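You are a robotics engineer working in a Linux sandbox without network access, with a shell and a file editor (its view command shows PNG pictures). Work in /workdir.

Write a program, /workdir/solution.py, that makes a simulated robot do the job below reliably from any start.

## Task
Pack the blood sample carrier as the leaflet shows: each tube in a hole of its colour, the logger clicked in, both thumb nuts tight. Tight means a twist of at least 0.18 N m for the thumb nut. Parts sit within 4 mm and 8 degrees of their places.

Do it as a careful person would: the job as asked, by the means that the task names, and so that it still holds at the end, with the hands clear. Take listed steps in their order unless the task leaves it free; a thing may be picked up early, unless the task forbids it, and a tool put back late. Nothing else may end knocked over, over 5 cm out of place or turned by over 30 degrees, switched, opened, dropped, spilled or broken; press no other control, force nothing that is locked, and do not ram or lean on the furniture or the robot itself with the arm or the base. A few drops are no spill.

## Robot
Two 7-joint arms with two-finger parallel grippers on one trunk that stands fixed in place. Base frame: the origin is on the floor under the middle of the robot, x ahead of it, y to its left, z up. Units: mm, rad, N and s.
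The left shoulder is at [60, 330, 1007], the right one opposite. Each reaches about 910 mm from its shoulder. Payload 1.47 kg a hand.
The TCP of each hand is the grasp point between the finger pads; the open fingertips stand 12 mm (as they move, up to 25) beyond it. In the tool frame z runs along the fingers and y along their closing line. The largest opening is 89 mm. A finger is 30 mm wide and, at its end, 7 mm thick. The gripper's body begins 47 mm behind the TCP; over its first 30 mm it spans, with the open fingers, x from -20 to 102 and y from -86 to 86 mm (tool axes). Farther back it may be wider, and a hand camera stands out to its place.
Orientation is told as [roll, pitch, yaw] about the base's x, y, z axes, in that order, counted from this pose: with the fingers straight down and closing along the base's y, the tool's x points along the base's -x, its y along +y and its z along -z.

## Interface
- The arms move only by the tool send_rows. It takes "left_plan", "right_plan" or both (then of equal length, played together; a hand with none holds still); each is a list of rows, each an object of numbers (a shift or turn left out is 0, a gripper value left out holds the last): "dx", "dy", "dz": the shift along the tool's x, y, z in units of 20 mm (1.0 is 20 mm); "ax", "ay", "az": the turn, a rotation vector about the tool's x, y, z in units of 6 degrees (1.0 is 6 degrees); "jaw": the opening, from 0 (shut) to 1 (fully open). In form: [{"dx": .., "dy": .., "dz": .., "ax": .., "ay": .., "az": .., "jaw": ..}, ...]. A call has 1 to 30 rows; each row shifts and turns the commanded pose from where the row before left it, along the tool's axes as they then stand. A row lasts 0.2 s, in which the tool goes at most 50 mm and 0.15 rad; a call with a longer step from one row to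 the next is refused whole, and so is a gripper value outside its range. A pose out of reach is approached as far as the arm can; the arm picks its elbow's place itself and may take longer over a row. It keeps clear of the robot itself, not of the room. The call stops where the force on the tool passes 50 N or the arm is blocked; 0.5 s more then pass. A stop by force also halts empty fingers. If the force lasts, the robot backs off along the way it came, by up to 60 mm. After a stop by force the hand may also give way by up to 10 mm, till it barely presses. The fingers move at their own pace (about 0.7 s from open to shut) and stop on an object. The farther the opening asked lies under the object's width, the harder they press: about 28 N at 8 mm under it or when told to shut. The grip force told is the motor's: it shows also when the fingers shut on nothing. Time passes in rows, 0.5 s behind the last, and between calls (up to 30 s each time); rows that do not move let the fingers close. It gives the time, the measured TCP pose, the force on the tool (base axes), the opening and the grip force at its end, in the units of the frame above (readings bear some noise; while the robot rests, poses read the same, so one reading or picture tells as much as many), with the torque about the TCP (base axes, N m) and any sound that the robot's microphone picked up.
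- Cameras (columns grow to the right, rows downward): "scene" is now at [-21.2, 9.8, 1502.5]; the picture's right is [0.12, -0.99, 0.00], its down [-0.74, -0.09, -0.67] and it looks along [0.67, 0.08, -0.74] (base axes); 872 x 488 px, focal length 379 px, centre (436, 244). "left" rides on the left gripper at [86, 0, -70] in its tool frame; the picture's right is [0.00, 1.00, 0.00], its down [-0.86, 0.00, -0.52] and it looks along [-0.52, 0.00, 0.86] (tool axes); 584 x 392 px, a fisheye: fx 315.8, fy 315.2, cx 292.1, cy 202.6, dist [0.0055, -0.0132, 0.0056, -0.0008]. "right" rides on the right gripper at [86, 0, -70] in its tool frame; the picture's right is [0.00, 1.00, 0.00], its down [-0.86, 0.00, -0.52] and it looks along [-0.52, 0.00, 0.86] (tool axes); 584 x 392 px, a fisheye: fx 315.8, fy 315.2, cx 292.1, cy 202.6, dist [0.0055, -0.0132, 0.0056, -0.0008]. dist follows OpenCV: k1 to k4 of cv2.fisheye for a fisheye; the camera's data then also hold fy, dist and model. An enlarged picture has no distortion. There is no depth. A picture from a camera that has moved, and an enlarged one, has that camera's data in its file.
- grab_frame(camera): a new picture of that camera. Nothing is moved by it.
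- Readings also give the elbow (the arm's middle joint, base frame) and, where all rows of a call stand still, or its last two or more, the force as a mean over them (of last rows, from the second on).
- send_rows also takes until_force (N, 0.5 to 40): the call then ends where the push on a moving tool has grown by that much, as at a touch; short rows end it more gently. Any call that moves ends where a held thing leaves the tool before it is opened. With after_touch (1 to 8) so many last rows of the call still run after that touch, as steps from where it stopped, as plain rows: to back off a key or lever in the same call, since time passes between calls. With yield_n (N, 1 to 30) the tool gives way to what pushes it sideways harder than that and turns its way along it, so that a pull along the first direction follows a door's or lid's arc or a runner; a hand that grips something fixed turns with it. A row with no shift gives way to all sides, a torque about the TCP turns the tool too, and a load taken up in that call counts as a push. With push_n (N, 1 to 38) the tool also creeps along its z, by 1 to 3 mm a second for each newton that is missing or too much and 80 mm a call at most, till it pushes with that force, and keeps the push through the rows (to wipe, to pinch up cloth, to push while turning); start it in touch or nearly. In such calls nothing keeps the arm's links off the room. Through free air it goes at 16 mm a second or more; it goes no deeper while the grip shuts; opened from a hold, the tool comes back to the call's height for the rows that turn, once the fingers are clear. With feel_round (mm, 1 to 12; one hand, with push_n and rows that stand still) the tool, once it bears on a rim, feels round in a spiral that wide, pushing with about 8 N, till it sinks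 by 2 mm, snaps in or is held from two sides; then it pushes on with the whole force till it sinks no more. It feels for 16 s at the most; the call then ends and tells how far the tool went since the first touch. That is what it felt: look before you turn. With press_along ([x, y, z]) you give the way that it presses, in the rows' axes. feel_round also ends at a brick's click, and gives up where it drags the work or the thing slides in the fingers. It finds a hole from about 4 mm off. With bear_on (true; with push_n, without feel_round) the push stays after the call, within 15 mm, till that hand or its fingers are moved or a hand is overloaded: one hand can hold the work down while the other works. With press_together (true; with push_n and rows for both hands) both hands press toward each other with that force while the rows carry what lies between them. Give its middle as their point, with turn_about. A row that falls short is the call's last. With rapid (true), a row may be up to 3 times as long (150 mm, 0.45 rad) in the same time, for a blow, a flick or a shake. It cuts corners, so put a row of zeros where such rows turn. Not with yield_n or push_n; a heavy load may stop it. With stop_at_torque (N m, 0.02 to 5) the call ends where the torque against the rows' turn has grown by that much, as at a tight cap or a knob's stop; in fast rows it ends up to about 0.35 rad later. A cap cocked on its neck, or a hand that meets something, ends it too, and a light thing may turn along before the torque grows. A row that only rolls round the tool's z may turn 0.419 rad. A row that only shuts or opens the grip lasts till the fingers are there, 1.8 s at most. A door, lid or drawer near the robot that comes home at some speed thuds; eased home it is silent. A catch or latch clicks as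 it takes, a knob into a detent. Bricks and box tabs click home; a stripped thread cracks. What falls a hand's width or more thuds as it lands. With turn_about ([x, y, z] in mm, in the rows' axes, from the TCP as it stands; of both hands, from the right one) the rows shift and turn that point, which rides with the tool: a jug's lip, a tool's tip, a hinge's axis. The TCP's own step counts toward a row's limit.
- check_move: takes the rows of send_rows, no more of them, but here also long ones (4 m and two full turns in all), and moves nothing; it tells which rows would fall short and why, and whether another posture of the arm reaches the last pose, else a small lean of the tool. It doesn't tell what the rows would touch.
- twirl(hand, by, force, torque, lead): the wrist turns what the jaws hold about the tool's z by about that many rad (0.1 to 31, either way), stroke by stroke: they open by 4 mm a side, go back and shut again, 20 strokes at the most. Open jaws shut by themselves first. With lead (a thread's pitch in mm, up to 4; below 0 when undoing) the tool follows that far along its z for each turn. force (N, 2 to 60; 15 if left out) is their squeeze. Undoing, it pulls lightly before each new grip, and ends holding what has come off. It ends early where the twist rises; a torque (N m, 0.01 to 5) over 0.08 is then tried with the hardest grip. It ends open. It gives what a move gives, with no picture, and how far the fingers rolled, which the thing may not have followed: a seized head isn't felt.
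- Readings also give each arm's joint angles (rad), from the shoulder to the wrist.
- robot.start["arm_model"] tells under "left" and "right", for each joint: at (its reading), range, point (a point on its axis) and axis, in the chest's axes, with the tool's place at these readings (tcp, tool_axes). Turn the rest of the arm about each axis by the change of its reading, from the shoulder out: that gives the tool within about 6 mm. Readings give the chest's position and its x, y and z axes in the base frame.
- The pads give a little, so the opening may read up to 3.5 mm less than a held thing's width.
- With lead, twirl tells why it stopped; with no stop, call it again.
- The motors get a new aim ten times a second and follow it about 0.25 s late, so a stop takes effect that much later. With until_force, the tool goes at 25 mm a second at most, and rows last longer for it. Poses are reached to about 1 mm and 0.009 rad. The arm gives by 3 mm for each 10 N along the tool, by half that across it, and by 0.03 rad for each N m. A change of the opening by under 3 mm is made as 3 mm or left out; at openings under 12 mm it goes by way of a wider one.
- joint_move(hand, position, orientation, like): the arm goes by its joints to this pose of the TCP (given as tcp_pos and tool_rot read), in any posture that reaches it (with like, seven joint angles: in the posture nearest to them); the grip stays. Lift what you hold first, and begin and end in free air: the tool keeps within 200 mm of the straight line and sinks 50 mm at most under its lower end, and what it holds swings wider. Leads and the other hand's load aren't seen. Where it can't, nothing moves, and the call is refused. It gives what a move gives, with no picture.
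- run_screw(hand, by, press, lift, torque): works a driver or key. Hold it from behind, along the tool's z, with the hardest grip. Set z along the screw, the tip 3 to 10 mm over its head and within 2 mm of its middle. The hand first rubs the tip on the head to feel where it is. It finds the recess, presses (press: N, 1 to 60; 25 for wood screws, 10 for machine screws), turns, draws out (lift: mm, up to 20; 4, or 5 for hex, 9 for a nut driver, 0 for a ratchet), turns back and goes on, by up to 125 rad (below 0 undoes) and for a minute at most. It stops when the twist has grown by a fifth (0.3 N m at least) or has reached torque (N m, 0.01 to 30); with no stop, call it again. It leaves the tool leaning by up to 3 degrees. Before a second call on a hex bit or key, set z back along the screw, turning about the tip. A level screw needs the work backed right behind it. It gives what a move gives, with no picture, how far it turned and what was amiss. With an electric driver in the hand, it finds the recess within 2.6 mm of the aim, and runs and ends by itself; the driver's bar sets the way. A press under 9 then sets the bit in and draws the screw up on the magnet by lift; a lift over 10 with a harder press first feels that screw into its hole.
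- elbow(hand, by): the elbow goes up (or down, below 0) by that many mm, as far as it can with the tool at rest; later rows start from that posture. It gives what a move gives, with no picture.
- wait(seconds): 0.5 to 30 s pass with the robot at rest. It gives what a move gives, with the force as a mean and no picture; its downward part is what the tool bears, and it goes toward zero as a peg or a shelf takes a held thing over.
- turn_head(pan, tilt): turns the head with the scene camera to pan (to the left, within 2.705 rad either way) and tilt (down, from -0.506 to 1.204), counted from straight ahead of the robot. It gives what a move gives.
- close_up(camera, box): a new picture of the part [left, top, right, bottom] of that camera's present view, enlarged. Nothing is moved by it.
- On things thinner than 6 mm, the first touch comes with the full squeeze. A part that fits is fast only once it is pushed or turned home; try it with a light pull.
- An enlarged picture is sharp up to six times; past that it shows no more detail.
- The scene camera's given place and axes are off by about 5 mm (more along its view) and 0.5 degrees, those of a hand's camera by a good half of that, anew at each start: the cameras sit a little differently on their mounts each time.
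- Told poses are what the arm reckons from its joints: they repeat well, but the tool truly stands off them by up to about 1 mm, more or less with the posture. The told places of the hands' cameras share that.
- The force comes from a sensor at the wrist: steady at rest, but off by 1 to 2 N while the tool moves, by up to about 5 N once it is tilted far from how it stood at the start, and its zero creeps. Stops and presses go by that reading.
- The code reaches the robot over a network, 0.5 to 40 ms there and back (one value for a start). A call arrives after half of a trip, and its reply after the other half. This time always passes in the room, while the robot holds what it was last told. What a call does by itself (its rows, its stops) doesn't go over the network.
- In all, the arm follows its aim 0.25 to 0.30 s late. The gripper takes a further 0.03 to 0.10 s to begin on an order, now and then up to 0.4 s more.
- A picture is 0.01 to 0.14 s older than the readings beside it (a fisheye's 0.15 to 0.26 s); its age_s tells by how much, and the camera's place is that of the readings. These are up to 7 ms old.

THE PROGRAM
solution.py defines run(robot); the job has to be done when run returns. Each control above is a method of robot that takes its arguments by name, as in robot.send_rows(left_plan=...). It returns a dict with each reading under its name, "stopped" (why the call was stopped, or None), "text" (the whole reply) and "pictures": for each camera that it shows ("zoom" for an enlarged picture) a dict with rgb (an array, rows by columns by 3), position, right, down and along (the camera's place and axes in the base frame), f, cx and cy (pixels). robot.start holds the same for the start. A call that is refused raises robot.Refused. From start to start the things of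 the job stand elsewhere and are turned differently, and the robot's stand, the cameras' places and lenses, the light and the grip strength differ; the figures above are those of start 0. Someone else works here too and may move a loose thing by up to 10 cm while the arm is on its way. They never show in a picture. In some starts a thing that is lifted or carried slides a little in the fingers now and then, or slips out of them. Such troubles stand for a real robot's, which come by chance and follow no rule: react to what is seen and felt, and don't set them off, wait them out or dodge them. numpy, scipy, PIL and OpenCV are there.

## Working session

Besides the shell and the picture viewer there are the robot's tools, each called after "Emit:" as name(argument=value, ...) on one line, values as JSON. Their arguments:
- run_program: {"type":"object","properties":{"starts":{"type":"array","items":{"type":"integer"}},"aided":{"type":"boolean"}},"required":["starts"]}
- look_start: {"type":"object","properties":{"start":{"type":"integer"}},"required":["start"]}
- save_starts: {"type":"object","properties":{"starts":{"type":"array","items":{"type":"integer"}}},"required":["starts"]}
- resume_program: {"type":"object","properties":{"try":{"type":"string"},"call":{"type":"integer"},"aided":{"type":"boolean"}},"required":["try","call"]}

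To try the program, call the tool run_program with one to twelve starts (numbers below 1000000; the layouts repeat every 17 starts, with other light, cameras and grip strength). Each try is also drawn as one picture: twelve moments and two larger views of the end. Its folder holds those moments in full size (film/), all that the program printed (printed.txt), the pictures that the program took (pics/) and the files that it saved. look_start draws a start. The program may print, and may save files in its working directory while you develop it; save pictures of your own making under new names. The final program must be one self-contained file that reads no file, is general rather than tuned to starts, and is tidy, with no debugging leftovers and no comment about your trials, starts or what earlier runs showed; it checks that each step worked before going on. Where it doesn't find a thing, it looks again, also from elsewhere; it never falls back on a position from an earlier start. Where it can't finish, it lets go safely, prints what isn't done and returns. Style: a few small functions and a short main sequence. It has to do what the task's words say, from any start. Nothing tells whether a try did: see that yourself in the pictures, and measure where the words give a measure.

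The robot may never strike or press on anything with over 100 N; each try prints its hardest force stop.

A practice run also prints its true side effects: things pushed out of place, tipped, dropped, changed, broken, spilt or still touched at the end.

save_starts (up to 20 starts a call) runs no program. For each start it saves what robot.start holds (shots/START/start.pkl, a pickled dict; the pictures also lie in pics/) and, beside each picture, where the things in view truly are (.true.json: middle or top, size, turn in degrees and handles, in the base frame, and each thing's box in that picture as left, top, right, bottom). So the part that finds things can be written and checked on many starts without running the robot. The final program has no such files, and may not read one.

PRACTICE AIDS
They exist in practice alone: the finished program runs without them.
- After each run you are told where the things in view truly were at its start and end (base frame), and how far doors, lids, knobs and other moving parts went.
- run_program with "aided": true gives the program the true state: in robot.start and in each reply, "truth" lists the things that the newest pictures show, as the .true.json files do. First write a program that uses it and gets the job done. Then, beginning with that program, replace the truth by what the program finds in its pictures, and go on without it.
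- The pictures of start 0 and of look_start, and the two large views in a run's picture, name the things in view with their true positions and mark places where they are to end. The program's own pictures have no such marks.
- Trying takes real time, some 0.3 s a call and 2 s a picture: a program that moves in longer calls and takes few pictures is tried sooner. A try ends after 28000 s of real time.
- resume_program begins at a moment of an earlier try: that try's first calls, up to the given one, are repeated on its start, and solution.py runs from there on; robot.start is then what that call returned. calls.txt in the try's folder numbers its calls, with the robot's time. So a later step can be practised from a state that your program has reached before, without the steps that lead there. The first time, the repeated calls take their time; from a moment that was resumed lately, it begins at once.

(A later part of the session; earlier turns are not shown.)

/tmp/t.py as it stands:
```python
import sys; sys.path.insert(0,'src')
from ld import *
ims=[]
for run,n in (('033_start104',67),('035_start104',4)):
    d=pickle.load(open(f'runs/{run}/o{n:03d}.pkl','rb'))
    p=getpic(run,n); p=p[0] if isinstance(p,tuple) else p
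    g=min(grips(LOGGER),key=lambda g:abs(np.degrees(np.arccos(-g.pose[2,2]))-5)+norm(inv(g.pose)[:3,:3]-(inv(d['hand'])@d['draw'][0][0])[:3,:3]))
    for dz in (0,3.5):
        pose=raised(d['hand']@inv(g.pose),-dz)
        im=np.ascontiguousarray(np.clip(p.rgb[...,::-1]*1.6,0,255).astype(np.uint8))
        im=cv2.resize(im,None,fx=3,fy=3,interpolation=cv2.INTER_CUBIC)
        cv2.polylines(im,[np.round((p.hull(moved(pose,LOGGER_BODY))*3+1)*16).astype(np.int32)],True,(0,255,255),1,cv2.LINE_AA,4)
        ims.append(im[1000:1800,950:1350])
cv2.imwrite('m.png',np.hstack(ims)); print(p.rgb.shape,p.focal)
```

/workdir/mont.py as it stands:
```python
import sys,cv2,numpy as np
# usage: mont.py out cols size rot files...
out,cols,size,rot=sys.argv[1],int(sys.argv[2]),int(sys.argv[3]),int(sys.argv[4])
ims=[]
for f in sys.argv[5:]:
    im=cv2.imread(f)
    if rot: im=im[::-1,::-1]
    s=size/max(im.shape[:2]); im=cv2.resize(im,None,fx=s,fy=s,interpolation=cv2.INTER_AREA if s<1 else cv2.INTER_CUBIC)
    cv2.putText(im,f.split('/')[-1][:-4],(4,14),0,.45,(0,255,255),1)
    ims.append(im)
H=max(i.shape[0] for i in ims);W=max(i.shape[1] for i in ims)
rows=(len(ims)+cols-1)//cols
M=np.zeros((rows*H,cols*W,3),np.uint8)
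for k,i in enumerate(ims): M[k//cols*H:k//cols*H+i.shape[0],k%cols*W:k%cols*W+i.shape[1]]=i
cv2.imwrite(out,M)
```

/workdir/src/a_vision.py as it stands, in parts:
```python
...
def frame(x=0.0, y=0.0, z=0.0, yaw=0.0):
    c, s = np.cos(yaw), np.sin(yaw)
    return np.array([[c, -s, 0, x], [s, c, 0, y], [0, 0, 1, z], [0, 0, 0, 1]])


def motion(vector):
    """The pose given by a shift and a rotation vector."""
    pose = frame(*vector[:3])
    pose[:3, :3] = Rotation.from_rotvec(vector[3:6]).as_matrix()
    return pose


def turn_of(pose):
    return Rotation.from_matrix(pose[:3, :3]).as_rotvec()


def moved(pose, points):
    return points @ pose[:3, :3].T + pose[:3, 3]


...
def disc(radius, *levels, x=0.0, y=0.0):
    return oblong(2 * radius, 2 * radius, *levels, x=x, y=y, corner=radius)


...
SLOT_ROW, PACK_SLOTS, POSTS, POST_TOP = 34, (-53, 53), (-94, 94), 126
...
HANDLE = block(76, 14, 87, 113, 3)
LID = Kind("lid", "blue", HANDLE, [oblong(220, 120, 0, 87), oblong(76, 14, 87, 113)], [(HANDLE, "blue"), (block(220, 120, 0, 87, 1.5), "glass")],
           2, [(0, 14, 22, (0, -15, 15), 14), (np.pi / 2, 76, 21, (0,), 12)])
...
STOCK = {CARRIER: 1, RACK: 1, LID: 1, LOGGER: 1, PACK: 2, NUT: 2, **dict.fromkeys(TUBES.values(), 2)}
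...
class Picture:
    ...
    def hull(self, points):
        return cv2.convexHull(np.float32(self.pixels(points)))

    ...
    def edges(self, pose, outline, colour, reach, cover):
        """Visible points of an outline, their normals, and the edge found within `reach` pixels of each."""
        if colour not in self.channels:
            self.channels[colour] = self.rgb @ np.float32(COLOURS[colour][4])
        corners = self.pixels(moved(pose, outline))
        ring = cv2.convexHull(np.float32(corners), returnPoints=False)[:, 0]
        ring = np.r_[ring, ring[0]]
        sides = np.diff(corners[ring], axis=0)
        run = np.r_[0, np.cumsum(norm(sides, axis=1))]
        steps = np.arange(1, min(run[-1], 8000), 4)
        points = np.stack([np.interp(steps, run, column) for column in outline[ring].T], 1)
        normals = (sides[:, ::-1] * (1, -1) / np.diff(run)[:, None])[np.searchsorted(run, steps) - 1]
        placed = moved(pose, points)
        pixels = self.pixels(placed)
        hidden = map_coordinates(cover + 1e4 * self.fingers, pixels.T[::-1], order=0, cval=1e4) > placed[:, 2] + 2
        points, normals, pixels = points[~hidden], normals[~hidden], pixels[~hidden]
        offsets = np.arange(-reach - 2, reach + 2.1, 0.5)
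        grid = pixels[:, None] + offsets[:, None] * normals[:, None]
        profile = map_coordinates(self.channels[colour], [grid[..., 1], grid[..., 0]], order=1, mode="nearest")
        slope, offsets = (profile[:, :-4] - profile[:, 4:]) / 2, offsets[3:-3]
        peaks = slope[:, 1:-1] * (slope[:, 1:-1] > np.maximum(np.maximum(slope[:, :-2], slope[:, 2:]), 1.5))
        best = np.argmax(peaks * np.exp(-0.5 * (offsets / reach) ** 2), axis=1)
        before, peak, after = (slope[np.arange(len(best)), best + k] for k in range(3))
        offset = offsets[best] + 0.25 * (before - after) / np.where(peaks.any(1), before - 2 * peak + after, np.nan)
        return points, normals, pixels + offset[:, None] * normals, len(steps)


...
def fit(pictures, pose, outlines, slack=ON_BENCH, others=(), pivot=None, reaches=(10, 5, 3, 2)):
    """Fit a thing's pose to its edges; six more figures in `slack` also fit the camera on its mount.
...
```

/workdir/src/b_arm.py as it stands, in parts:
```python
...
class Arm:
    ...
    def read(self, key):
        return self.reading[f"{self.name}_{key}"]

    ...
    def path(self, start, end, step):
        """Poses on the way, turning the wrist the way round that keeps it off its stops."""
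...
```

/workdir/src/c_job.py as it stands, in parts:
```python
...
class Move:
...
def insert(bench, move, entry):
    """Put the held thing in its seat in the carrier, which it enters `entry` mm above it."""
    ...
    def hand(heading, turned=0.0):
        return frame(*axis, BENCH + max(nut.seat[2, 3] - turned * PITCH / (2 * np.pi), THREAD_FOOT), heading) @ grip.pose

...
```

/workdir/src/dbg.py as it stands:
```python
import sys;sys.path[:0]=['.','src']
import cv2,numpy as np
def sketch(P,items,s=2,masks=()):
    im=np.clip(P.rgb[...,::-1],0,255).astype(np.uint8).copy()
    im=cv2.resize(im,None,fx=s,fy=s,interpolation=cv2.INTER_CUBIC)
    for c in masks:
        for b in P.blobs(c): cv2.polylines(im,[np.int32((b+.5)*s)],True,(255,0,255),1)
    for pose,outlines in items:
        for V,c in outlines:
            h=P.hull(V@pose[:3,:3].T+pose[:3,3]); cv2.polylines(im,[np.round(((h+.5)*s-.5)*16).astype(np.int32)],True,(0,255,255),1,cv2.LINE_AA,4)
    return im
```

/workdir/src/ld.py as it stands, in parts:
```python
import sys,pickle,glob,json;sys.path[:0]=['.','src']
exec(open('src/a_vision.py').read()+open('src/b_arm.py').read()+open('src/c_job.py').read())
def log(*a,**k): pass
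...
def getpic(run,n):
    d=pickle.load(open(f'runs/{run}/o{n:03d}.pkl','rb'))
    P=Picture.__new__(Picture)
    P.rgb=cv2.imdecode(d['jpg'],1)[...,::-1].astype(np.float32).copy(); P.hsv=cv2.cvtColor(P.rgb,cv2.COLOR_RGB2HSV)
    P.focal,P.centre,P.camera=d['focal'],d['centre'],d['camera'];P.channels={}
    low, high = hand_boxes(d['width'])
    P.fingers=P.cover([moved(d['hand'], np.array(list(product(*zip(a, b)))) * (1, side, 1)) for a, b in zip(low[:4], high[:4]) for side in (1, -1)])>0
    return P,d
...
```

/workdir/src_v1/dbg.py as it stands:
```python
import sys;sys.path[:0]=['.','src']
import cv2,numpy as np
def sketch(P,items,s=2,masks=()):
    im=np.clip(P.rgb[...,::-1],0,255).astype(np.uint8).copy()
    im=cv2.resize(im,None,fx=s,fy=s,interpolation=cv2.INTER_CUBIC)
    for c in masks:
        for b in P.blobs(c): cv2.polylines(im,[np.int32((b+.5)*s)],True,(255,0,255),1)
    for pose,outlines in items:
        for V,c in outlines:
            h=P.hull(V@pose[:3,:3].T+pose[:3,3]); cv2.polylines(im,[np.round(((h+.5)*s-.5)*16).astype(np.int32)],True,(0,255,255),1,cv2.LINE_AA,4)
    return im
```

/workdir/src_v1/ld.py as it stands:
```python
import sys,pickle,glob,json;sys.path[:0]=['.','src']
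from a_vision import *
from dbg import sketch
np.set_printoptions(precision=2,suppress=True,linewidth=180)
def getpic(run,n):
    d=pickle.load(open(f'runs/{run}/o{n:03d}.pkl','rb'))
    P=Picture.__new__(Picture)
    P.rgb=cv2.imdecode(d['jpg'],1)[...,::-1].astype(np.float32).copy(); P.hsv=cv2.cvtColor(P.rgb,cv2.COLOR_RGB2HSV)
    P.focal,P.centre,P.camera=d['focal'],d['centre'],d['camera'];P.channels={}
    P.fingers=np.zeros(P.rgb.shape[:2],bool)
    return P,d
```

View /workdir/m.png

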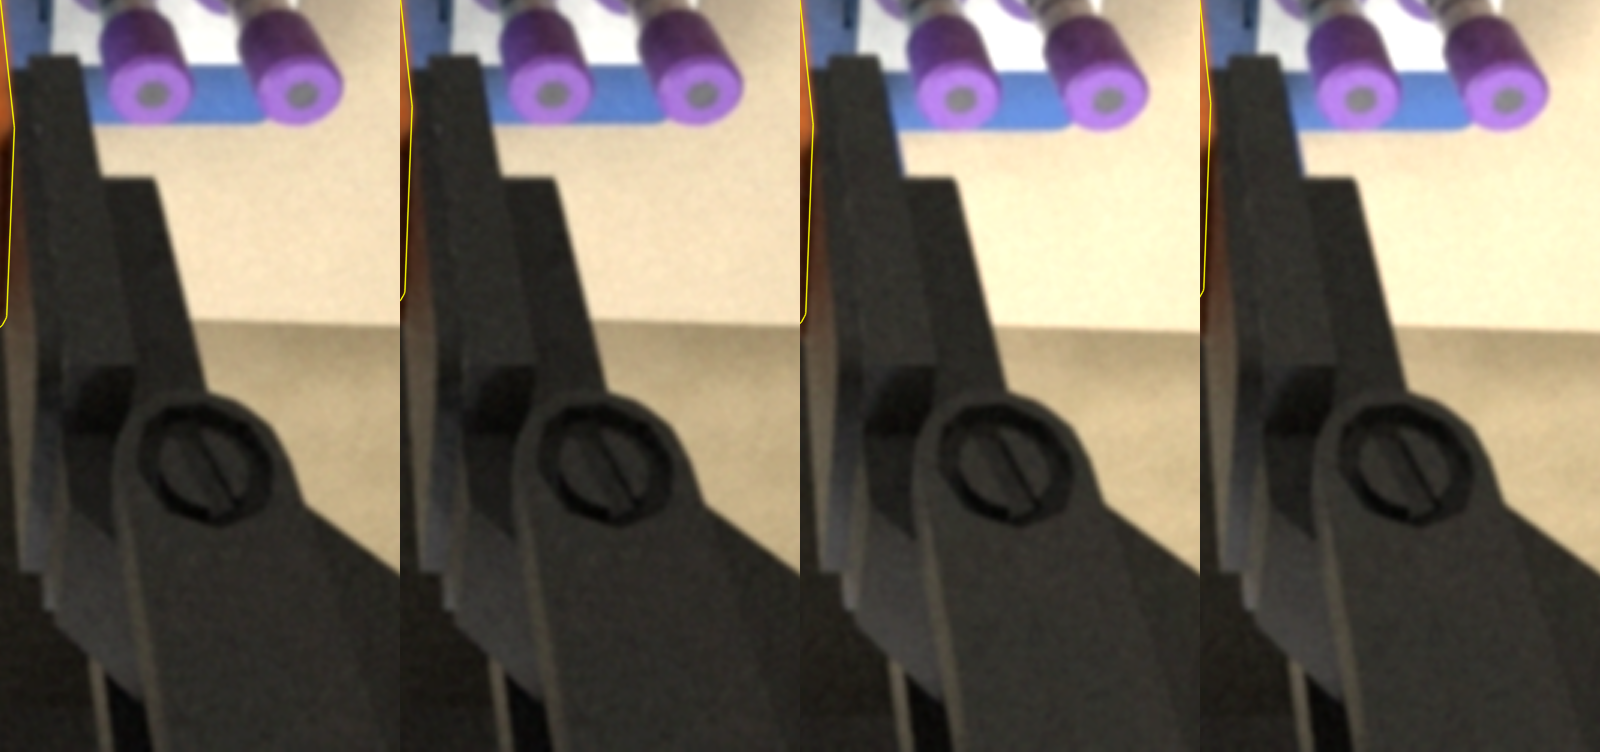

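```bash
cd /workdir; sed -i 's/im\[1000:1800,950:1350\]/im[780:1420,720:1040]/' /tmp/t.py; python3 /tmp/t.py
```

```text
(584, 584, 3) 381.0
```

View /workdir/m.png

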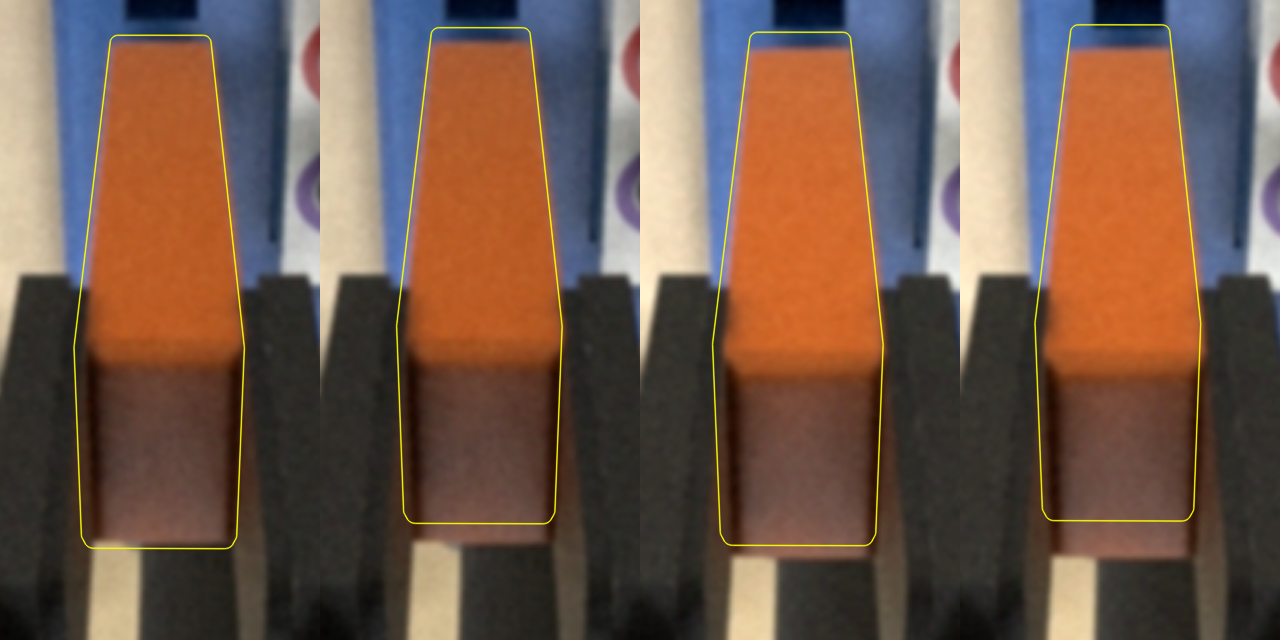

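```bash
cd /workdir; python3 mont.py m.png 2 584 0 runs/033_start104/o091.jpg runs/033_start104/o092.jpg; grep -h "  nut " runs/033*/log.txt | cut -c1-120; grep -A60 "tighten a thumb nut 824" runs/033_start104/log.txt | grep -v ">>" | tail -8 | cut -c1-150;  grep -A30 "tighten a thumb nut" runs/033_start103/log.txt | grep -v ">>" | head -28 | cut -c1-150
```

```text
  nut 0.94 1.00 <738.5 185.6 857.0|0.0 -0.0 -9.0> <739.0 185.8 857.0|0.0 -0.0 -9.0> #72
  nut 0.97 1.00 <709.6 0.5 857.0|-0.0 -0.0 21.0> <709.5 0.1 857.0|-0.0 -0.0 21.0> #73
  nut 0.94 1.00 <759.5 193.5 857.0|0.0 0.0 -16.1> <759.9 193.6 857.0|0.0 0.0 -16.1> #106
  nut 1.00 1.00 <707.2 14.3 857.0|0.0 -0.0 43.9> <707.9 12.9 857.0|0.0 -0.0 43.9> #107
  nut 0.98 1.00 <710.4 3.9 857.0|-0.0 -0.0 55.2> <710.6 3.5 857.0|-0.0 -0.0 55.2> #70
  nut 0.94 1.00 <694.9 -183.0 857.0|-0.0 -0.0 -34.8> <694.9 -183.8 857.0|-0.0 -0.0 -34.8> #71
  nut 0.89 1.00 <601.0 54.2 857.0|-0.0 -0.0 32.8> <602.0 53.1 857.0|-0.0 -0.0 32.8> #91
  nut 0.90 1.00 <786.7 62.1 857.0|-0.0 -0.0 -27.2> <789.8 62.2 857.0|-0.0 -0.0 -27.2> #92
  nut 0.95 1.00 <721.5 102.1 857.0|0.0 0.0 -4.6> <721.4 102.6 857.0|0.0 0.0 -4.6> #70
  nut 1.00 1.00 <705.3 -85.2 857.0|0.0 0.0 25.4> <706.3 -84.8 857.0|0.0 0.0 25.4> #71
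  nut 0.89 1.00 <655.1 65.9 857.0|0.0 -0.0 -24.2> <655.1 67.5 857.0|0.0 -0.0 -24.2> #72
  nut 0.94 1.00 <670.6 -121.2 857.0|0.0 -0.0 5.8> <673.9 -119.6 857.0|0.0 -0.0 5.8> #73
  nut 1.00 1.00 <692.0 101.3 857.0|-0.0 -0.0 -19.9> <692.7 101.0 857.0|-0.0 -0.0 -19.9> #70
  nut 0.98 1.00 <725.2 -83.3 857.0|-0.0 -0.0 10.1> <725.8 -84.1 857.0|-0.0 -0.0 10.1> #71
  stroke 0.10 0.10 114.11 63.39 [0.000 0.000 0.000] [-0.8, -1.7, 1.5] 15.00 28.10 
  stroke 0.10 0.10 114.01 37.96 [0.000 0.000 0.000] [-0.3, -1.9, 1.1] 16.30 28.10 
  stroke 0.10 0.10 113.89 43.44 [0.000 0.000 0.000] [-1.3, 0.2, 1.1] 13.90 27.50 
  stroke 0.10 0.10 113.77 43.47 [0.000 0.000 0.000] [-0.6, -2.6, 1.3] 16.50 27.50 
  stroke 0.10 0.10 113.63 49.30 [0.000 0.000 0.000] [-1.6, 0.3, 1.1] 13.40 27.50 
  stroke 0.10 0.10 113.51 43.56 [0.000 0.000 0.000] [-0.8, -0.5, 1.2] 15.10 28.10 
  stroke 0.10 0.10 113.36 51.80 [0.000 0.000 0.000] [-1.5, -1.2, 1.1] 13.90 27.20 
  stroke 0.10 0.10 113.23 49.06 [0.000 0.000 0.000] [0.0, -2.7, 1.2] 14.30 27.20 
##### tighten a thumb nut 544 
stroke left 15.00 29.76 -83.07 
  nut 0.98 1.00 <710.4 3.9 857.0|-0.0 -0.0 55.2> <710.6 3.5 857.0|-0.0 -0.0 55.2> #70
  stroke 0.10 0.13 116.69 113.05 [-0.4 -0.3 -0.8] [-1.3, -2.5, 0.2] 15.20 27.20 
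  stroke 0.10 0.08 116.37 112.82 [-0.5 0.2 -1.4] [-0.9, -0.7, 0.5] 16.40 27.60 
  stroke 0.10 0.12 116.06 112.99 [-0.5 -0.1 -1.0] [-1.1, -2.5, 0.3] 17.00 27.90 
  stroke 0.10 0.11 115.75 112.95 [-0.5 -0.5 -0.9] [-1.4, -1.6, 0.6] 16.30 27.90 
  stroke 0.10 0.14 115.43 112.87 [-0.6 -0.3 -0.4] [-2.3, -2.1, 0.2] 16.00 27.20 
  stroke 0.10 0.11 115.12 112.99 [-0.7 -0.2 -1.2] [-0.6, -2.5, 0.3] 16.00 27.60 
  stroke 0.10 0.10 114.80 112.95 [-0.8 -0.1 -0.9] [-1.3, -2.0, 0.5] 16.50 27.90 
  stroke 0.10 0.10 114.49 113.13 [-0.6 -0.5 -1.1] [-0.7, -2.4, 0.5] 16.20 27.90 
  stroke 0.10 0.12 114.18 112.82 [-0.5 -0.3 -1.0] [-1.8, -2.2, 0.6] 15.90 27.20 
  stroke 0.10 0.06 113.86 112.93 [-0.8 0.2 -1.0] [-1.4, -0.3, 0.4] 16.30 27.60 
  stroke 0.10 0.11 113.55 112.65 [-0.7 0.3 -1.1] [-1.0, 0.4, 0.5] 16.10 27.90 
  stroke 0.10 0.12 113.24 113.02 [-0.6 0.2 -1.2] [-0.4, -2.3, 0.4] 16.60 27.90 
  stroke 0.10 0.09 112.92 113.02 [-0.5 0.5 -1.0] [-0.2, 0.3, 0.5] 15.60 27.20 
  stroke 0.10 0.06 112.61 113.02 [-0.7 0.0 -0.7] [-0.6, -2.1, 0.4] 16.60 27.60 
  stroke 0.10 0.09 112.29 112.90 [-0.8 0.4 -1.4] [-0.8, 0.4, 0.5] 16.60 27.90 
  stroke 0.10 0.06 111.98 112.70 [-0.6 0.3 -1.0] [-0.5, 0.7, 0.4] 16.70 27.90 
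  stroke 0.10 0.10 111.67 112.95 [-0.7 0.2 -0.8] [-1.1, -2.0, 0.3] 15.80 27.20 
  stroke 0.35 0.02 111.52 51.45 [-0.6 0.3 -1.4] [-0.4, 0.6, 0.6] 28.10 27.20 
  stroke 0.35 0.04 111.38 51.57 [-0.6 0.2 -1.2] [-0.8, 0.2, 0.4] 28.00 27.90 
  stroke 0.35 0.03 111.24 51.68 [-0.4 0.3 -1.3] [-0.6, -0.2, 0.6] 28.10 27.60 
  stroke 0.10 0.10 111.00 97.86 [0.000 0.000 0.000] [-0.1, 0.5, 0.5] 16.40 27.20 
  stroke 0.35 0.35 111.00 29.50 [0.000 0.000 0.000] [-3.2, 3.0, 1.3] 27.60 27.20 
##### tighten a thumb nut 642 
stroke right 0.00 104.63 -78.72 
  nut 0.94 1.00 <694.9 -183.0 857.0|-0.0 -0.0 -34.8> <694.9 -183.8 857.0|-0.0 -0.0 -34.8> #71
```

View /workdir/m.png

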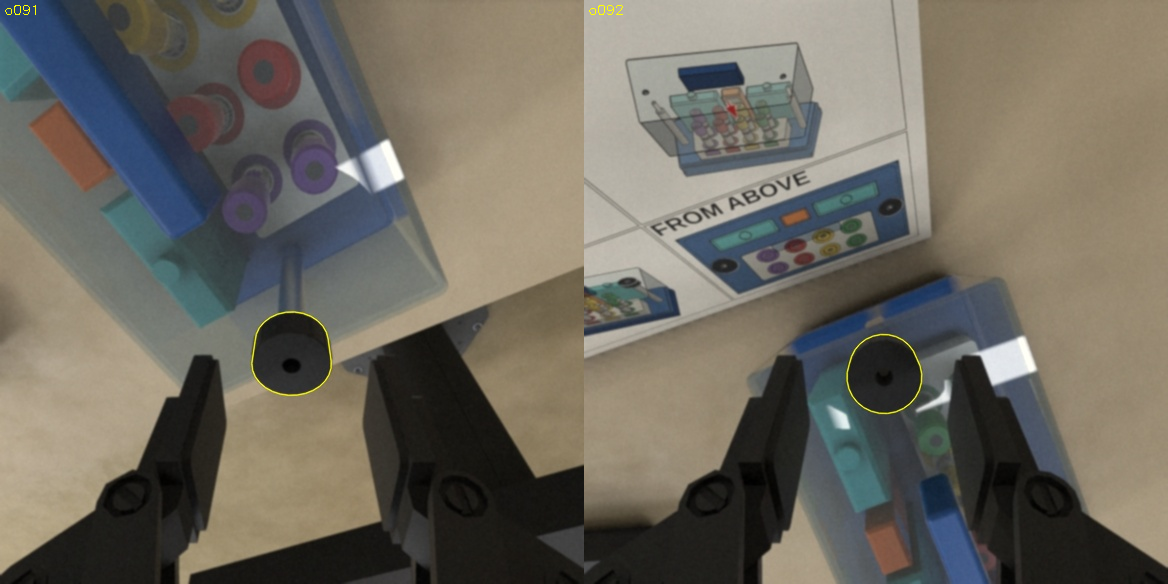

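```bash
cd /workdir; cat > /tmp/t.py <<'EOF'
import sys,re; sys.path.insert(0,'src')
from ld import *
K={k.name:k for k in STOCK}
rows=[]
for run in sorted(glob.glob('runs/033_*')):
    run=run[5:]; first=False
    for l in open(f'runs/{run}/log.txt'):
        if 'gripped' in l: first=True
        m=re.match(r'  held \S+ \S+ <(.*?)\|(.*?)>.*#(\d+)',l)
        if m and first:
            first=False
            c=motion([*map(float,m[1].split()),*np.radians(list(map(float,m[2].split())))])
            P,d=getpic(run,int(m[3])); kind=K[d['draw'][0][1]]; hand=d['hand']
            prior=hand@inv(c)@inv(hand)@d['draw'][0][0]
            pivot=frame(*hand[:3,3],np.arctan2(hand[0,1],-hand[1,1]))
            out=[]
            for slack in ((1,.3,1,.003,.02,.01),(.25,.2,.5,.001,.004,.005),(.15,.2,.5,.001,.002,.005)):
                pose,s,v,_=fit([P],prior,kind.outlines,slack,pivot=pivot,reaches=(20,10,5,3,2))
                out+=[s,*(pivot[:3,:3].T@(pose-prior)[:3,3]),np.degrees((pivot[:3,:3].T@turn_of(pose@inv(prior)))[1])]
            rows.append((kind.name.split()[-1],run[-3:],out))
for k in ('rack','tube','pack','logger','lid','nut'):
    A=np.array([r[2] for r in rows if r[0]==k]); print(k,len(A)); print(' mean',A.mean(0)); print(' std ',A.std(0)); print(' max ',abs(A).max(0))
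for r in rows:
    if r[0]=='lid': print(r[1],np.array(r[2]))
EOF
python3 /tmp/t.py
```

```text
rack 8
 mean [ 1.    0.32 -0.24 -0.62 -0.28  1.    0.29 -0.24 -0.62 -0.25  0.93  0.18 -0.24 -0.58 -0.07]
 std  [0.   0.54 0.32 1.9  0.77 0.   0.53 0.3  1.87 0.66 0.18 0.62 0.3  1.86 0.17]
 max  [1.   1.28 0.78 5.27 2.3  1.   1.24 0.73 5.21 1.98 1.   1.15 0.73 5.24 0.5 ]
tube 65
 mean [ 0.81  0.64 -0.32  0.06 -0.24  0.69  0.16 -0.09 -0.13 -0.04  0.66  0.06 -0.09 -0.19 -0.01]
 std  [0.16 0.89 0.36 0.4  0.39 0.22 0.27 0.14 0.29 0.06 0.23 0.11 0.14 0.36 0.02]
 max  [1.   2.91 0.92 0.93 1.   1.   0.8  0.33 0.89 0.17 1.   0.31 0.33 0.9  0.05]
pack 14
 mean [ 0.93  0.07 -0.39  0.53  0.59  0.81 -0.36 -0.1  -0.43  0.3   0.82 -0.08 -0.1  -0.42  0.06]
 std  [0.01 0.82 0.68 0.97 0.28 0.1  0.88 0.34 0.91 0.43 0.07 0.5  0.34 1.14 0.15]
 max  [0.97 1.82 1.16 2.6  0.91 0.97 2.18 0.55 2.97 1.64 0.96 1.24 0.66 4.13 0.27]
logger 9
 mean [ 0.76 -0.6  -0.29  0.88  0.06  0.71 -0.34 -0.21  0.25  0.13  0.72 -0.12 -0.21  0.34  0.04]
 std  [0.2  0.79 0.2  1.14 0.86 0.11 0.4  0.17 0.67 0.11 0.11 0.16 0.18 0.81 0.04]
 max  [0.98 1.77 0.67 2.65 1.42 0.83 1.   0.56 1.4  0.33 0.83 0.42 0.59 1.66 0.11]
lid 9
 mean [ 0.8  -0.65  0.03  0.75 -0.29  0.77 -0.52  0.02  0.57 -0.31  0.73 -0.83  0.02  0.76 -0.04]
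 std  [0.08 1.11 0.29 3.91 0.4  0.09 0.79 0.18 3.52 0.17 0.08 1.03 0.19 3.59 0.18]
 max  [0.9  2.29 0.5  5.16 0.93 0.89 1.72 0.34 4.88 0.51 0.87 2.29 0.38 4.79 0.31]
nut 14
 mean [ 0.98 -0.72 -0.17 -0.38  0.03  0.9  -0.28 -0.13  0.13  0.07  0.84 -0.13 -0.13  0.31  0.02]
 std  [0.03 0.46 0.58 0.38 0.32 0.13 0.14 0.43 0.29 0.05 0.16 0.08 0.4  0.34 0.02]
 max  [1.   1.6  0.86 1.08 0.64 1.   0.46 0.6  0.7  0.15 1.   0.28 0.61 0.95 0.05]
101 [ 0.72 -2.15  0.11  4.72  0.48  0.6  -0.72  0.04  3.28 -0.34  0.56 -1.23 -0.01  3.54  0.04]
102 [ 0.89 -1.95 -0.13  5.09 -0.02  0.84 -1.32 -0.02  4.36 -0.37  0.7  -1.95  0.04  4.67  0.12]
102 [ 0.89 -0.65 -0.16  3.99 -0.93  0.88 -1.52 -0.02  4.41 -0.33  0.75 -2.16  0.01  4.57  0.19]
102 [ 0.9  -2.29  0.06  4.97  0.08  0.89 -1.72  0.02  4.28 -0.24  0.87 -2.29 -0.02  4.59  0.19]
103 [ 0.73  0.08 -0.5  -5.08 -0.4   0.72  0.11 -0.34 -4.88 -0.31  0.73  0.08 -0.38 -4.64 -0.17]
104 [ 0.82  0.41  0.28 -5.16 -0.19  0.8  -0.    0.32 -4.71  0.11  0.8   0.08  0.33 -4.79  0.03]
105 [ 0.81  0.76 -0.2  -0.63 -0.51  0.81  0.67 -0.07 -0.62 -0.45  0.81  0.48 -0.07 -0.59 -0.31]
106 [ 0.71  0.12  0.32 -1.07 -0.6   0.72  0.14  0.23 -0.92 -0.51  0.68  0.11  0.24 -0.51 -0.27]
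107 [ 0.73 -0.15  0.49 -0.06 -0.51  0.71 -0.3   0.05 -0.05 -0.4   0.72 -0.58  0.05  0.   -0.19]
```

```bash
cd /workdir; cat > /tmp/t.py <<'EOF'
import sys,re; sys.path.insert(0,'src')
from ld import *
ims=[]
for run in ('033_start101','033_start102','033_start105'):
    first=False
    for l in open(f'runs/{run}/log.txt'):
        if l.startswith('== lid'): first=True; print(l)
        m=re.match(r'  held \S+ \S+ <(.*?)\|(.*?)>.*#(\d+)',l)
        if m and first:
            c=motion([*map(float,m[1].split()),*np.radians(list(map(float,m[2].split())))])
            p,d=getpic(run,int(m[3])); hand=d['hand']
            prior=hand@inv(c)@inv(hand)@d['draw'][0][0]
            im=np.ascontiguousarray(np.clip(p.rgb[...,::-1]*1.5,0,255).astype(np.uint8))
            im=cv2.resize(im,None,fx=2,fy=2,interpolation=cv2.INTER_CUBIC)
            for V,_ in LID.outlines: cv2.polylines(im,[np.round((p.hull(moved(prior,V))*2+.5)*16).astype(np.int32)],True,(0,255,255),1,cv2.LINE_AA,4)
            for x in POSTS: cv2.polylines(im,[np.round((p.hull(moved(prior,disc(4,87,x=x)))*2+.5)*16).astype(np.int32)],True,(0,0,255),1,cv2.LINE_AA,4)
            ims.append(im[440:1040]); break
cv2.imwrite('m.png',np.vstack(ims[:2]))
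EOF
python3 /tmp/t.py
```

```text
== lid right 3.52 width 76 lean 40.00 drop 0 [-0.4 0.1 0.1 1.7 0.1 1.3 -0.4] 

== lid left 3.46 width 76 lean 40.00 drop 0 [0.1 0.9 0.5 1.0 -0.4 1.0 0.3] 

== lid right 1.78 width 76 lean 25.00 drop 0 [0.6 0.1 -1.0 1.7 0.2 1.3 -0.4] 
```

View /workdir/m.png

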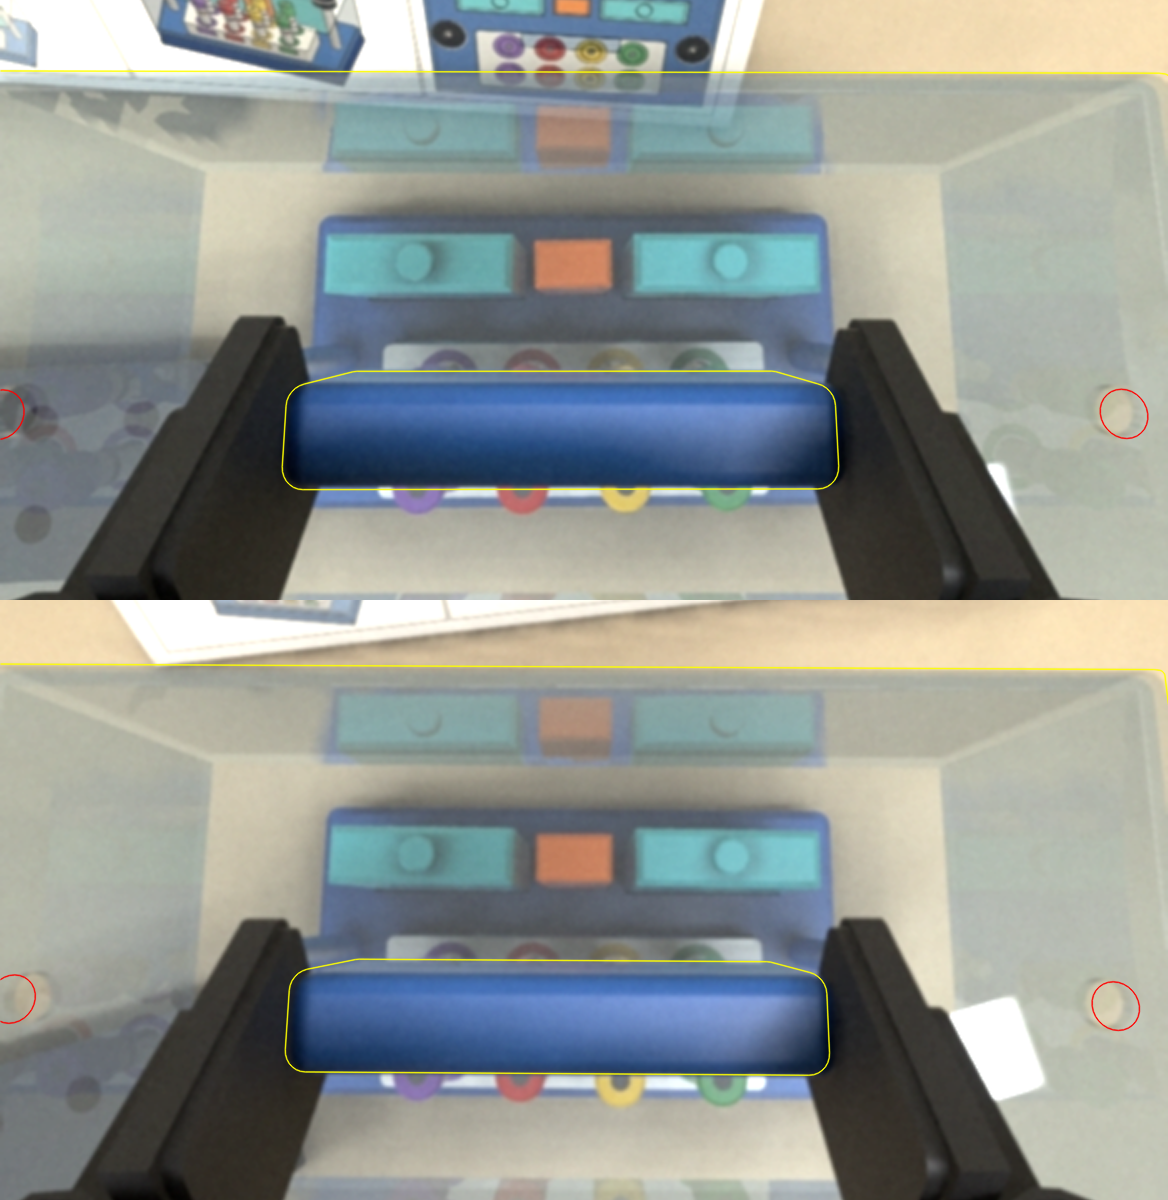

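```bash
cd /workdir; cat > /tmp/t.py <<'EOF'
import sys,re; sys.path.insert(0,'src')
from ld import *
ims=[]
for run in sorted(glob.glob('runs/033_*'))[1:]:
    run=run[5:]
    for l in open(f'runs/{run}/log.txt'):
        m=re.match(r'  at lid .*#(\d+)',l)
        if m:
            p,d=getpic(run,int(m[1])); pose=d['draw'][0][0]
            im=np.ascontiguousarray(np.clip(p.rgb[...,::-1]*1.5,0,255).astype(np.uint8))
            im=cv2.resize(im,None,fx=2,fy=2,interpolation=cv2.INTER_CUBIC)
            h=p.hull(moved(pose,HANDLE))*2+.5
            cv2.polylines(im,[np.round(h*16).astype(np.int32)],True,(0,255,255),1,cv2.LINE_AA,4)
            x,y=h[:,0].mean(0).astype(int); ims.append(im[y-190:y+190,x-260:x+260]); break
cv2.imwrite('m.png',np.vstack([np.hstack(ims[:3]),np.hstack(ims[3:6])]))
EOF
python3 /tmp/t.py; grep -c "held" runs/033*/log.txt; grep -c gripped runs/033*/log.txt
```

```text
runs/033_start100/log.txt:38
runs/033_start101/log.txt:18
runs/033_start102/log.txt:40
runs/033_start103/log.txt:15
runs/033_start104/log.txt:34
runs/033_start105/log.txt:16
runs/033_start106/log.txt:16
runs/033_start107/log.txt:17
runs/033_start100/log.txt:11
runs/033_start101/log.txt:15
runs/033_start102/log.txt:18
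runs/033_start103/log.txt:15
runs/033_start104/log.txt:17
runs/033_start105/log.txt:15
runs/033_start106/log.txt:16
runs/033_start107/log.txt:15
```

View /workdir/m.png

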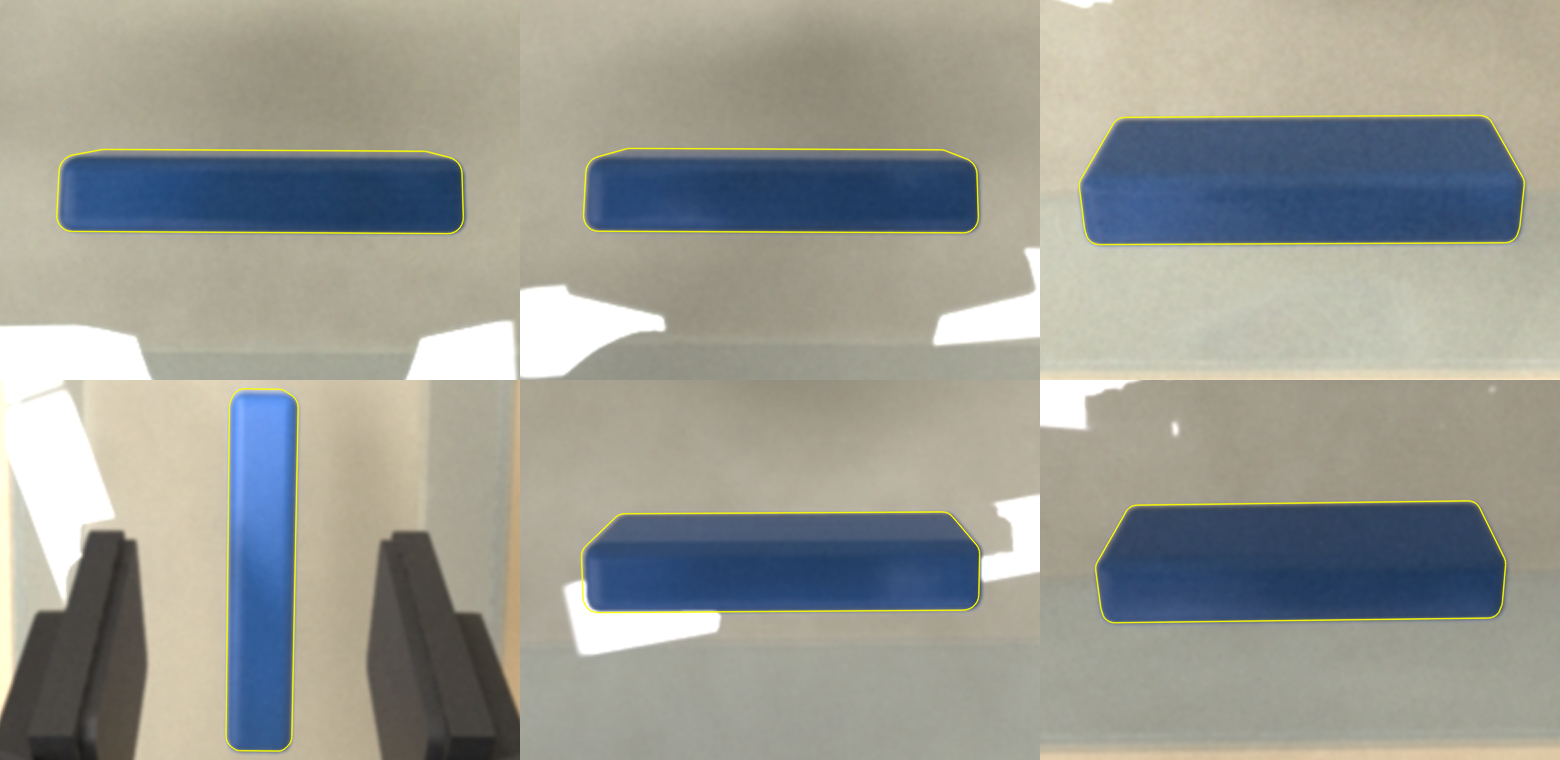

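```bash
cd /workdir; python3 - <<'EOF'
p='src/a_vision.py'; s=open(p).read()
old='''        points, normals, pixels = points[~hidden], normals[~hidden], pixels[~hidden]
'''
new='''        planes = np.c_[normals, ((self.centre - pixels) * normals).sum(1) / self.focal] @ self.camera[:3, :3].T
        grazing = abs(planes @ pose[:3, 2]) < 0.22 * norm(planes, axis=1)       # where a glossy side only mirrors
        hidden |= grazing & (points[:, 2] < min(outline[:, 2].min() + 0.01, outline[:, 2].max() - 20))
        points, normals, pixels = points[~hidden], normals[~hidden], pixels[~hidden]
'''
s=s.replace(old,new); open(p,'w').write(s)
EOF
cat > /tmp/t.py <<'EOF'
import sys,re; sys.path.insert(0,'src')
from ld import *
K={k.name:k for k in STOCK}
rows=[]
for run in sorted(glob.glob('runs/033_*')+glob.glob('runs/024_*')):
    run=run[5:]; first=False
    for l in open(f'runs/{run}/log.txt'):
        if 'gripped' in l: first=True
        m=re.match(r'  held \S+ \S+ <(.*?)\|(.*?)>.*#(\d+)',l)
        if m and first:
            first=False
            c=motion([*map(float,m[1].split()),*np.radians(list(map(float,m[2].split())))])
            P,d=getpic(run,int(m[3])); kind=K[d['draw'][0][1]]; hand=d['hand']
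            prior=hand@inv(c)@inv(hand)@d['draw'][0][0]
            pivot=frame(*hand[:3,3],np.arctan2(hand[0,1],-hand[1,1]))
            out=[]
            for slack in ((1,.3,1,.003,.02,.01),(.5,.3,3,.003,.01,.01),(.15,.3,3,.001,.002,.005)):
                pose,s,v,_=fit([P],prior,kind.outlines,slack,pivot=pivot,reaches=(20,10,5,3,2))
                out+=[s,*(pivot[:3,:3].T@(pose-prior)[:3,3]),np.degrees((pivot[:3,:3].T@turn_of(pose@inv(prior)))[1])]
            rows.append((kind.name.split()[-1],run[-3:],out))
for k in ('rack','tube','pack','logger','lid','nut'):
    A=np.array([r[2] for r in rows if r[0]==k]); print(k,len(A)); print(' mean',A.mean(0)); print(' std ',A.std(0)); print(' max ',abs(A).max(0))
for r in rows:
    if r[0] in ('lid','logger','pack'): print(r[0][:3],r[1],np.array(r[2]).round(1))
EOF
python3 /tmp/t.py
```

```text
rack 10
 mean [ 1.    0.29 -0.19 -0.41 -0.19  1.    0.28 -0.19 -0.41 -0.19  0.94  0.17 -0.2  -0.39 -0.04]
 std  [0.   0.49 0.33 1.75 0.71 0.   0.48 0.33 1.76 0.69 0.17 0.57 0.32 1.75 0.15]
 max  [1.   1.28 0.78 5.27 2.3  1.   1.27 0.78 5.3  2.25 1.   1.15 0.74 5.34 0.49]
tube 81
 mean [ 0.82  0.6  -0.32  0.05 -0.22  0.81  0.33 -0.31 -0.29 -0.12  0.77  0.02 -0.23 -0.53 -0.01]
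 std  [0.15 0.84 0.33 0.38 0.37 0.16 0.53 0.33 0.85 0.19 0.16 0.05 0.26 1.11 0.01]
 max  [1.   2.91 0.92 0.93 1.   1.   1.87 0.88 3.31 0.68 1.   0.18 0.66 4.07 0.03]
pack 18
 mean [ 0.93 -0.01 -0.33  0.38  0.58  0.93 -0.18 -0.31 -0.2   0.47  0.83 -0.16 -0.13 -0.71  0.08]
 std  [0.02 0.79 0.62 0.99 0.27 0.03 1.03 0.62 1.75 0.51 0.07 0.28 0.38 1.75 0.11]
 max  [0.97 1.61 1.17 2.4  0.91 1.   2.7  1.04 4.21 1.72 0.97 0.68 0.86 6.09 0.26]
logger 11
 mean [ 0.82 -0.11 -0.21  0.79 -0.18  0.86  0.06 -0.25  2.45 -0.01  0.74  0.07 -0.26  2.21 -0.03]
 std  [0.18 1.17 0.29 1.18 1.05 0.11 1.07 0.24 3.75 0.61 0.17 0.12 0.19 3.54 0.05]
 max  [1.   1.78 0.66 2.66 1.77 1.   1.59 0.66 9.48 1.03 0.97 0.35 0.65 8.71 0.14]
lid 11
 mean [ 0.84  0.61  0.03 -0.39 -0.94  0.84 -0.89  0.03  0.82  0.    0.83 -0.78  0.05  0.67  0.02]
 std  [0.05 0.61 0.29 2.57 0.81 0.05 1.52 0.29 3.97 0.49 0.06 1.22 0.28 3.62 0.28]
 max  [0.9  1.43 0.5  5.16 2.17 0.9  3.24 0.5  6.   0.71 0.92 2.64 0.55 5.36 0.43]
nut 18
 mean [ 0.98 -0.66 -0.19 -0.4  -0.    0.98 -0.58 -0.19 -0.31  0.14  0.9  -0.09 -0.19  0.27  0.02]
 std  [0.03 0.46 0.57 0.37 0.31 0.03 0.35 0.57 0.4  0.12 0.14 0.06 0.54 0.44 0.01]
 max  [1.   1.6  0.86 1.08 0.64 1.   1.2  0.87 1.11 0.36 1.   0.27 0.83 1.06 0.06]
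pac t36 [ 0.9 -0.1  0.3  1.   0.7  0.9 -0.1  0.3  0.9  0.6  0.8 -0.   0.3  0.4  0.1]
pac t36 [ 1.  -0.1 -0.1  0.3 -0.1  1.  -0.2 -0.   0.3  0.   1.  -0.1 -0.   0.6  0. ]
log t36 [ 1.  -0.3 -0.3  0.5  0.5  1.  -0.4 -0.3  0.3  0.3  1.  -0.  -0.3  0.3  0. ]
lid t36 [ 0.9 -0.4  0.1 -1.  -0.1  0.9 -0.4  0.1 -1.1 -0.1  0.9 -0.5  0.1 -1.   0.1]
pac t49 [ 0.9  0.6 -0.3 -1.6  0.5  1.   1.1 -0.6 -3.8 -0.6  0.9  0.2 -0.3 -4.3 -0.1]
pac t49 [ 0.9 -1.4 -0.2 -0.6  0.8  0.9 -1.4 -0.2 -0.6  0.7  0.8 -0.7 -0.1 -0.5  0.3]
log t49 [ 1.  -1.   0.  -0.9  1.1  1.  -0.3 -0.  -2.7  0.3  0.9  0.   0.  -3.1  0. ]
lid t49 [ 0.8  0.6 -0.2 -0.  -0.1  0.8  0.6 -0.2 -0.  -0.1  0.8  0.6 -0.1 -0.  -0.1]
pac 101 [ 0.9 -0.3 -1.1  0.7  0.8  0.9 -0.3 -1.   0.4  0.7  0.8 -0.4 -0.7 -0.3  0.2]
pac 101 [ 0.9  0.1 -0.9  1.2  0.6  0.9  0.  -0.9  0.9  0.5  0.8 -0.2 -0.3 -0.2  0.1]
log 101 [ 0.5 -0.6 -0.1  2.7 -1.4  0.7  0.5 -0.2  7.8 -0.4  0.7  0.2 -0.2  7.5 -0.1]
lid 101 [ 0.8  1.4  0.3  1.8 -1.7  0.8 -2.   0.3  4.6  0.5  0.8 -1.6  0.   4.   0.3]
pac 102 [ 0.9  0.5 -0.8  1.2  0.7  0.9  0.4 -0.7  0.7  0.5  0.8 -0.  -0.  -0.4  0. ]
pac 102 [ 0.9  0.6 -1.2  1.1  0.6  0.8  0.4 -1.   0.4  0.3  0.8 -0.  -0.4 -0.5 -0. ]
log 102 [ 0.8  1.5 -0.3  0.5 -1.1  0.8  1.6 -0.4  9.5 -1.   0.5  0.1 -0.4  8.7 -0.1]
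lid 102 [ 0.9  1.4 -0.2  2.3 -2.1  0.9 -2.9 -0.2  5.9  0.6  0.8 -2.3  0.   5.2  0.4]
lid 102 [ 0.9  1.4 -0.2  2.4 -2.2  0.9 -3.1 -0.2  6.   0.7  0.9 -2.6  0.   5.4  0.4]
lid 102 [ 0.9  1.   0.2  2.3 -2.   0.9 -3.2  0.1  5.7  0.7  0.9 -2.6 -0.   5.   0.4]
pac 103 [ 0.9 -0.1 -0.9  0.8  0.7  0.9 -0.1 -0.9  0.6  0.6  0.8 -0.2 -0.4 -0.2  0.1]
pac 103 [ 0.9  0.1 -1.   0.5  0.7  0.9  0.1 -1.   0.4  0.5  0.7 -0.1 -0.6 -0.4  0.1]
log 103 [ 0.7  0.7 -0.2  2.7 -1.2  0.8  1.3 -0.2  5.  -0.6  0.7  0.4 -0.3  4.  -0.1]
lid 103 [ 0.9  0.2 -0.5 -5.  -0.4  0.9  0.1 -0.4 -5.1 -0.4  0.9  0.1 -0.6 -4.9 -0.3]
pac 104 [ 0.9  1.3 -0.5  0.9  0.7  0.9  1.3 -0.5  0.5  0.3  0.8  0.4  0.3 -1.  -0.2]
pac 104 [ 0.9  0.5 -0.  -0.6 -0.1  0.9 -2.7  0.1 -4.   1.7  0.9  0.2  0.  -1.9 -0.1]
log 104 [ 0.9 -1.7 -0.7  1.2  0.7  1.  -1.5 -0.7  1.6  0.8  0.8 -0.1 -0.7  2.   0. ]
log 104 [ 1.  -1.2 -0.5 -1.   1.2  1.  -1.2 -0.5 -1.6  0.7  0.8 -0.  -0.5 -1.3  0. ]
log 104 [ 0.9 -1.8 -0.2  0.8  0.9  0.9 -1.6 -0.2  0.9  0.9  0.8 -0.  -0.2  1.4  0. ]
lid 104 [ 0.8  0.4  0.3 -5.2 -0.2  0.8  0.5  0.3 -5.2 -0.2  0.8  0.3  0.4 -5.1 -0.1]
pac 105 [ 0.9 -0.  -0.6  0.6  0.7  0.9 -0.  -0.6  0.4  0.6  0.8 -0.2 -0.2 -0.5  0.1]
pac 105 [ 0.9 -1.1 -0.8  0.9  0.8  0.9 -1.1 -0.8  0.9  0.8  0.9 -0.5 -0.7  0.7  0.2]
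log 105 [ 0.6  1.6  0.4  1.7 -1.8  0.6  1.   0.2  5.4 -0.5  0.4  0.1 -0.1  4.8 -0. ]
lid 105 [ 0.8  0.8 -0.2 -0.6 -0.5  0.8  0.7 -0.2 -0.6 -0.5  0.8  0.5 -0.2 -0.6 -0.3]
pac 106 [ 0.9 -1.   0.   0.7  0.7  0.9 -1.   0.   0.7  0.7  0.9 -0.5  0.   0.5  0.2]
pac 106 [ 0.9 -0.9  0.2  1.   0.9  0.9 -0.9  0.2  0.8  0.8  0.7 -0.4  0.2  0.6  0.2]
log 106 [ 1.   0.7 -0.5 -0.1 -0.3  0.9  0.4 -0.5 -0.7 -0.2  0.8 -0.  -0.3 -1.1  0. ]
lid 106 [ 0.9  0.1  0.3 -1.1 -0.6  0.9  0.1  0.3 -1.  -0.6  0.9  0.1  0.5 -0.6 -0.3]
pac 107 [ 0.9  1.6  0.8 -2.4  0.2  1.   2.   0.9 -4.2 -0.7  0.8  0.1 -0.1 -6.1 -0. ]
pac 107 [ 0.9 -0.7  1.   1.2  0.6  0.9 -0.6  1.   1.3  0.6  0.9 -0.4  0.9  0.9  0.2]
log 107 [ 0.8  0.9  0.1  0.7 -0.7  0.8  0.7  0.1  1.4 -0.3  0.8  0.1 -0.   1.  -0. ]
lid 107 [ 0.7 -0.1  0.5 -0.1 -0.5  0.7 -0.2  0.5 -0.  -0.5  0.7 -0.6  0.3  0.  -0.2]
```

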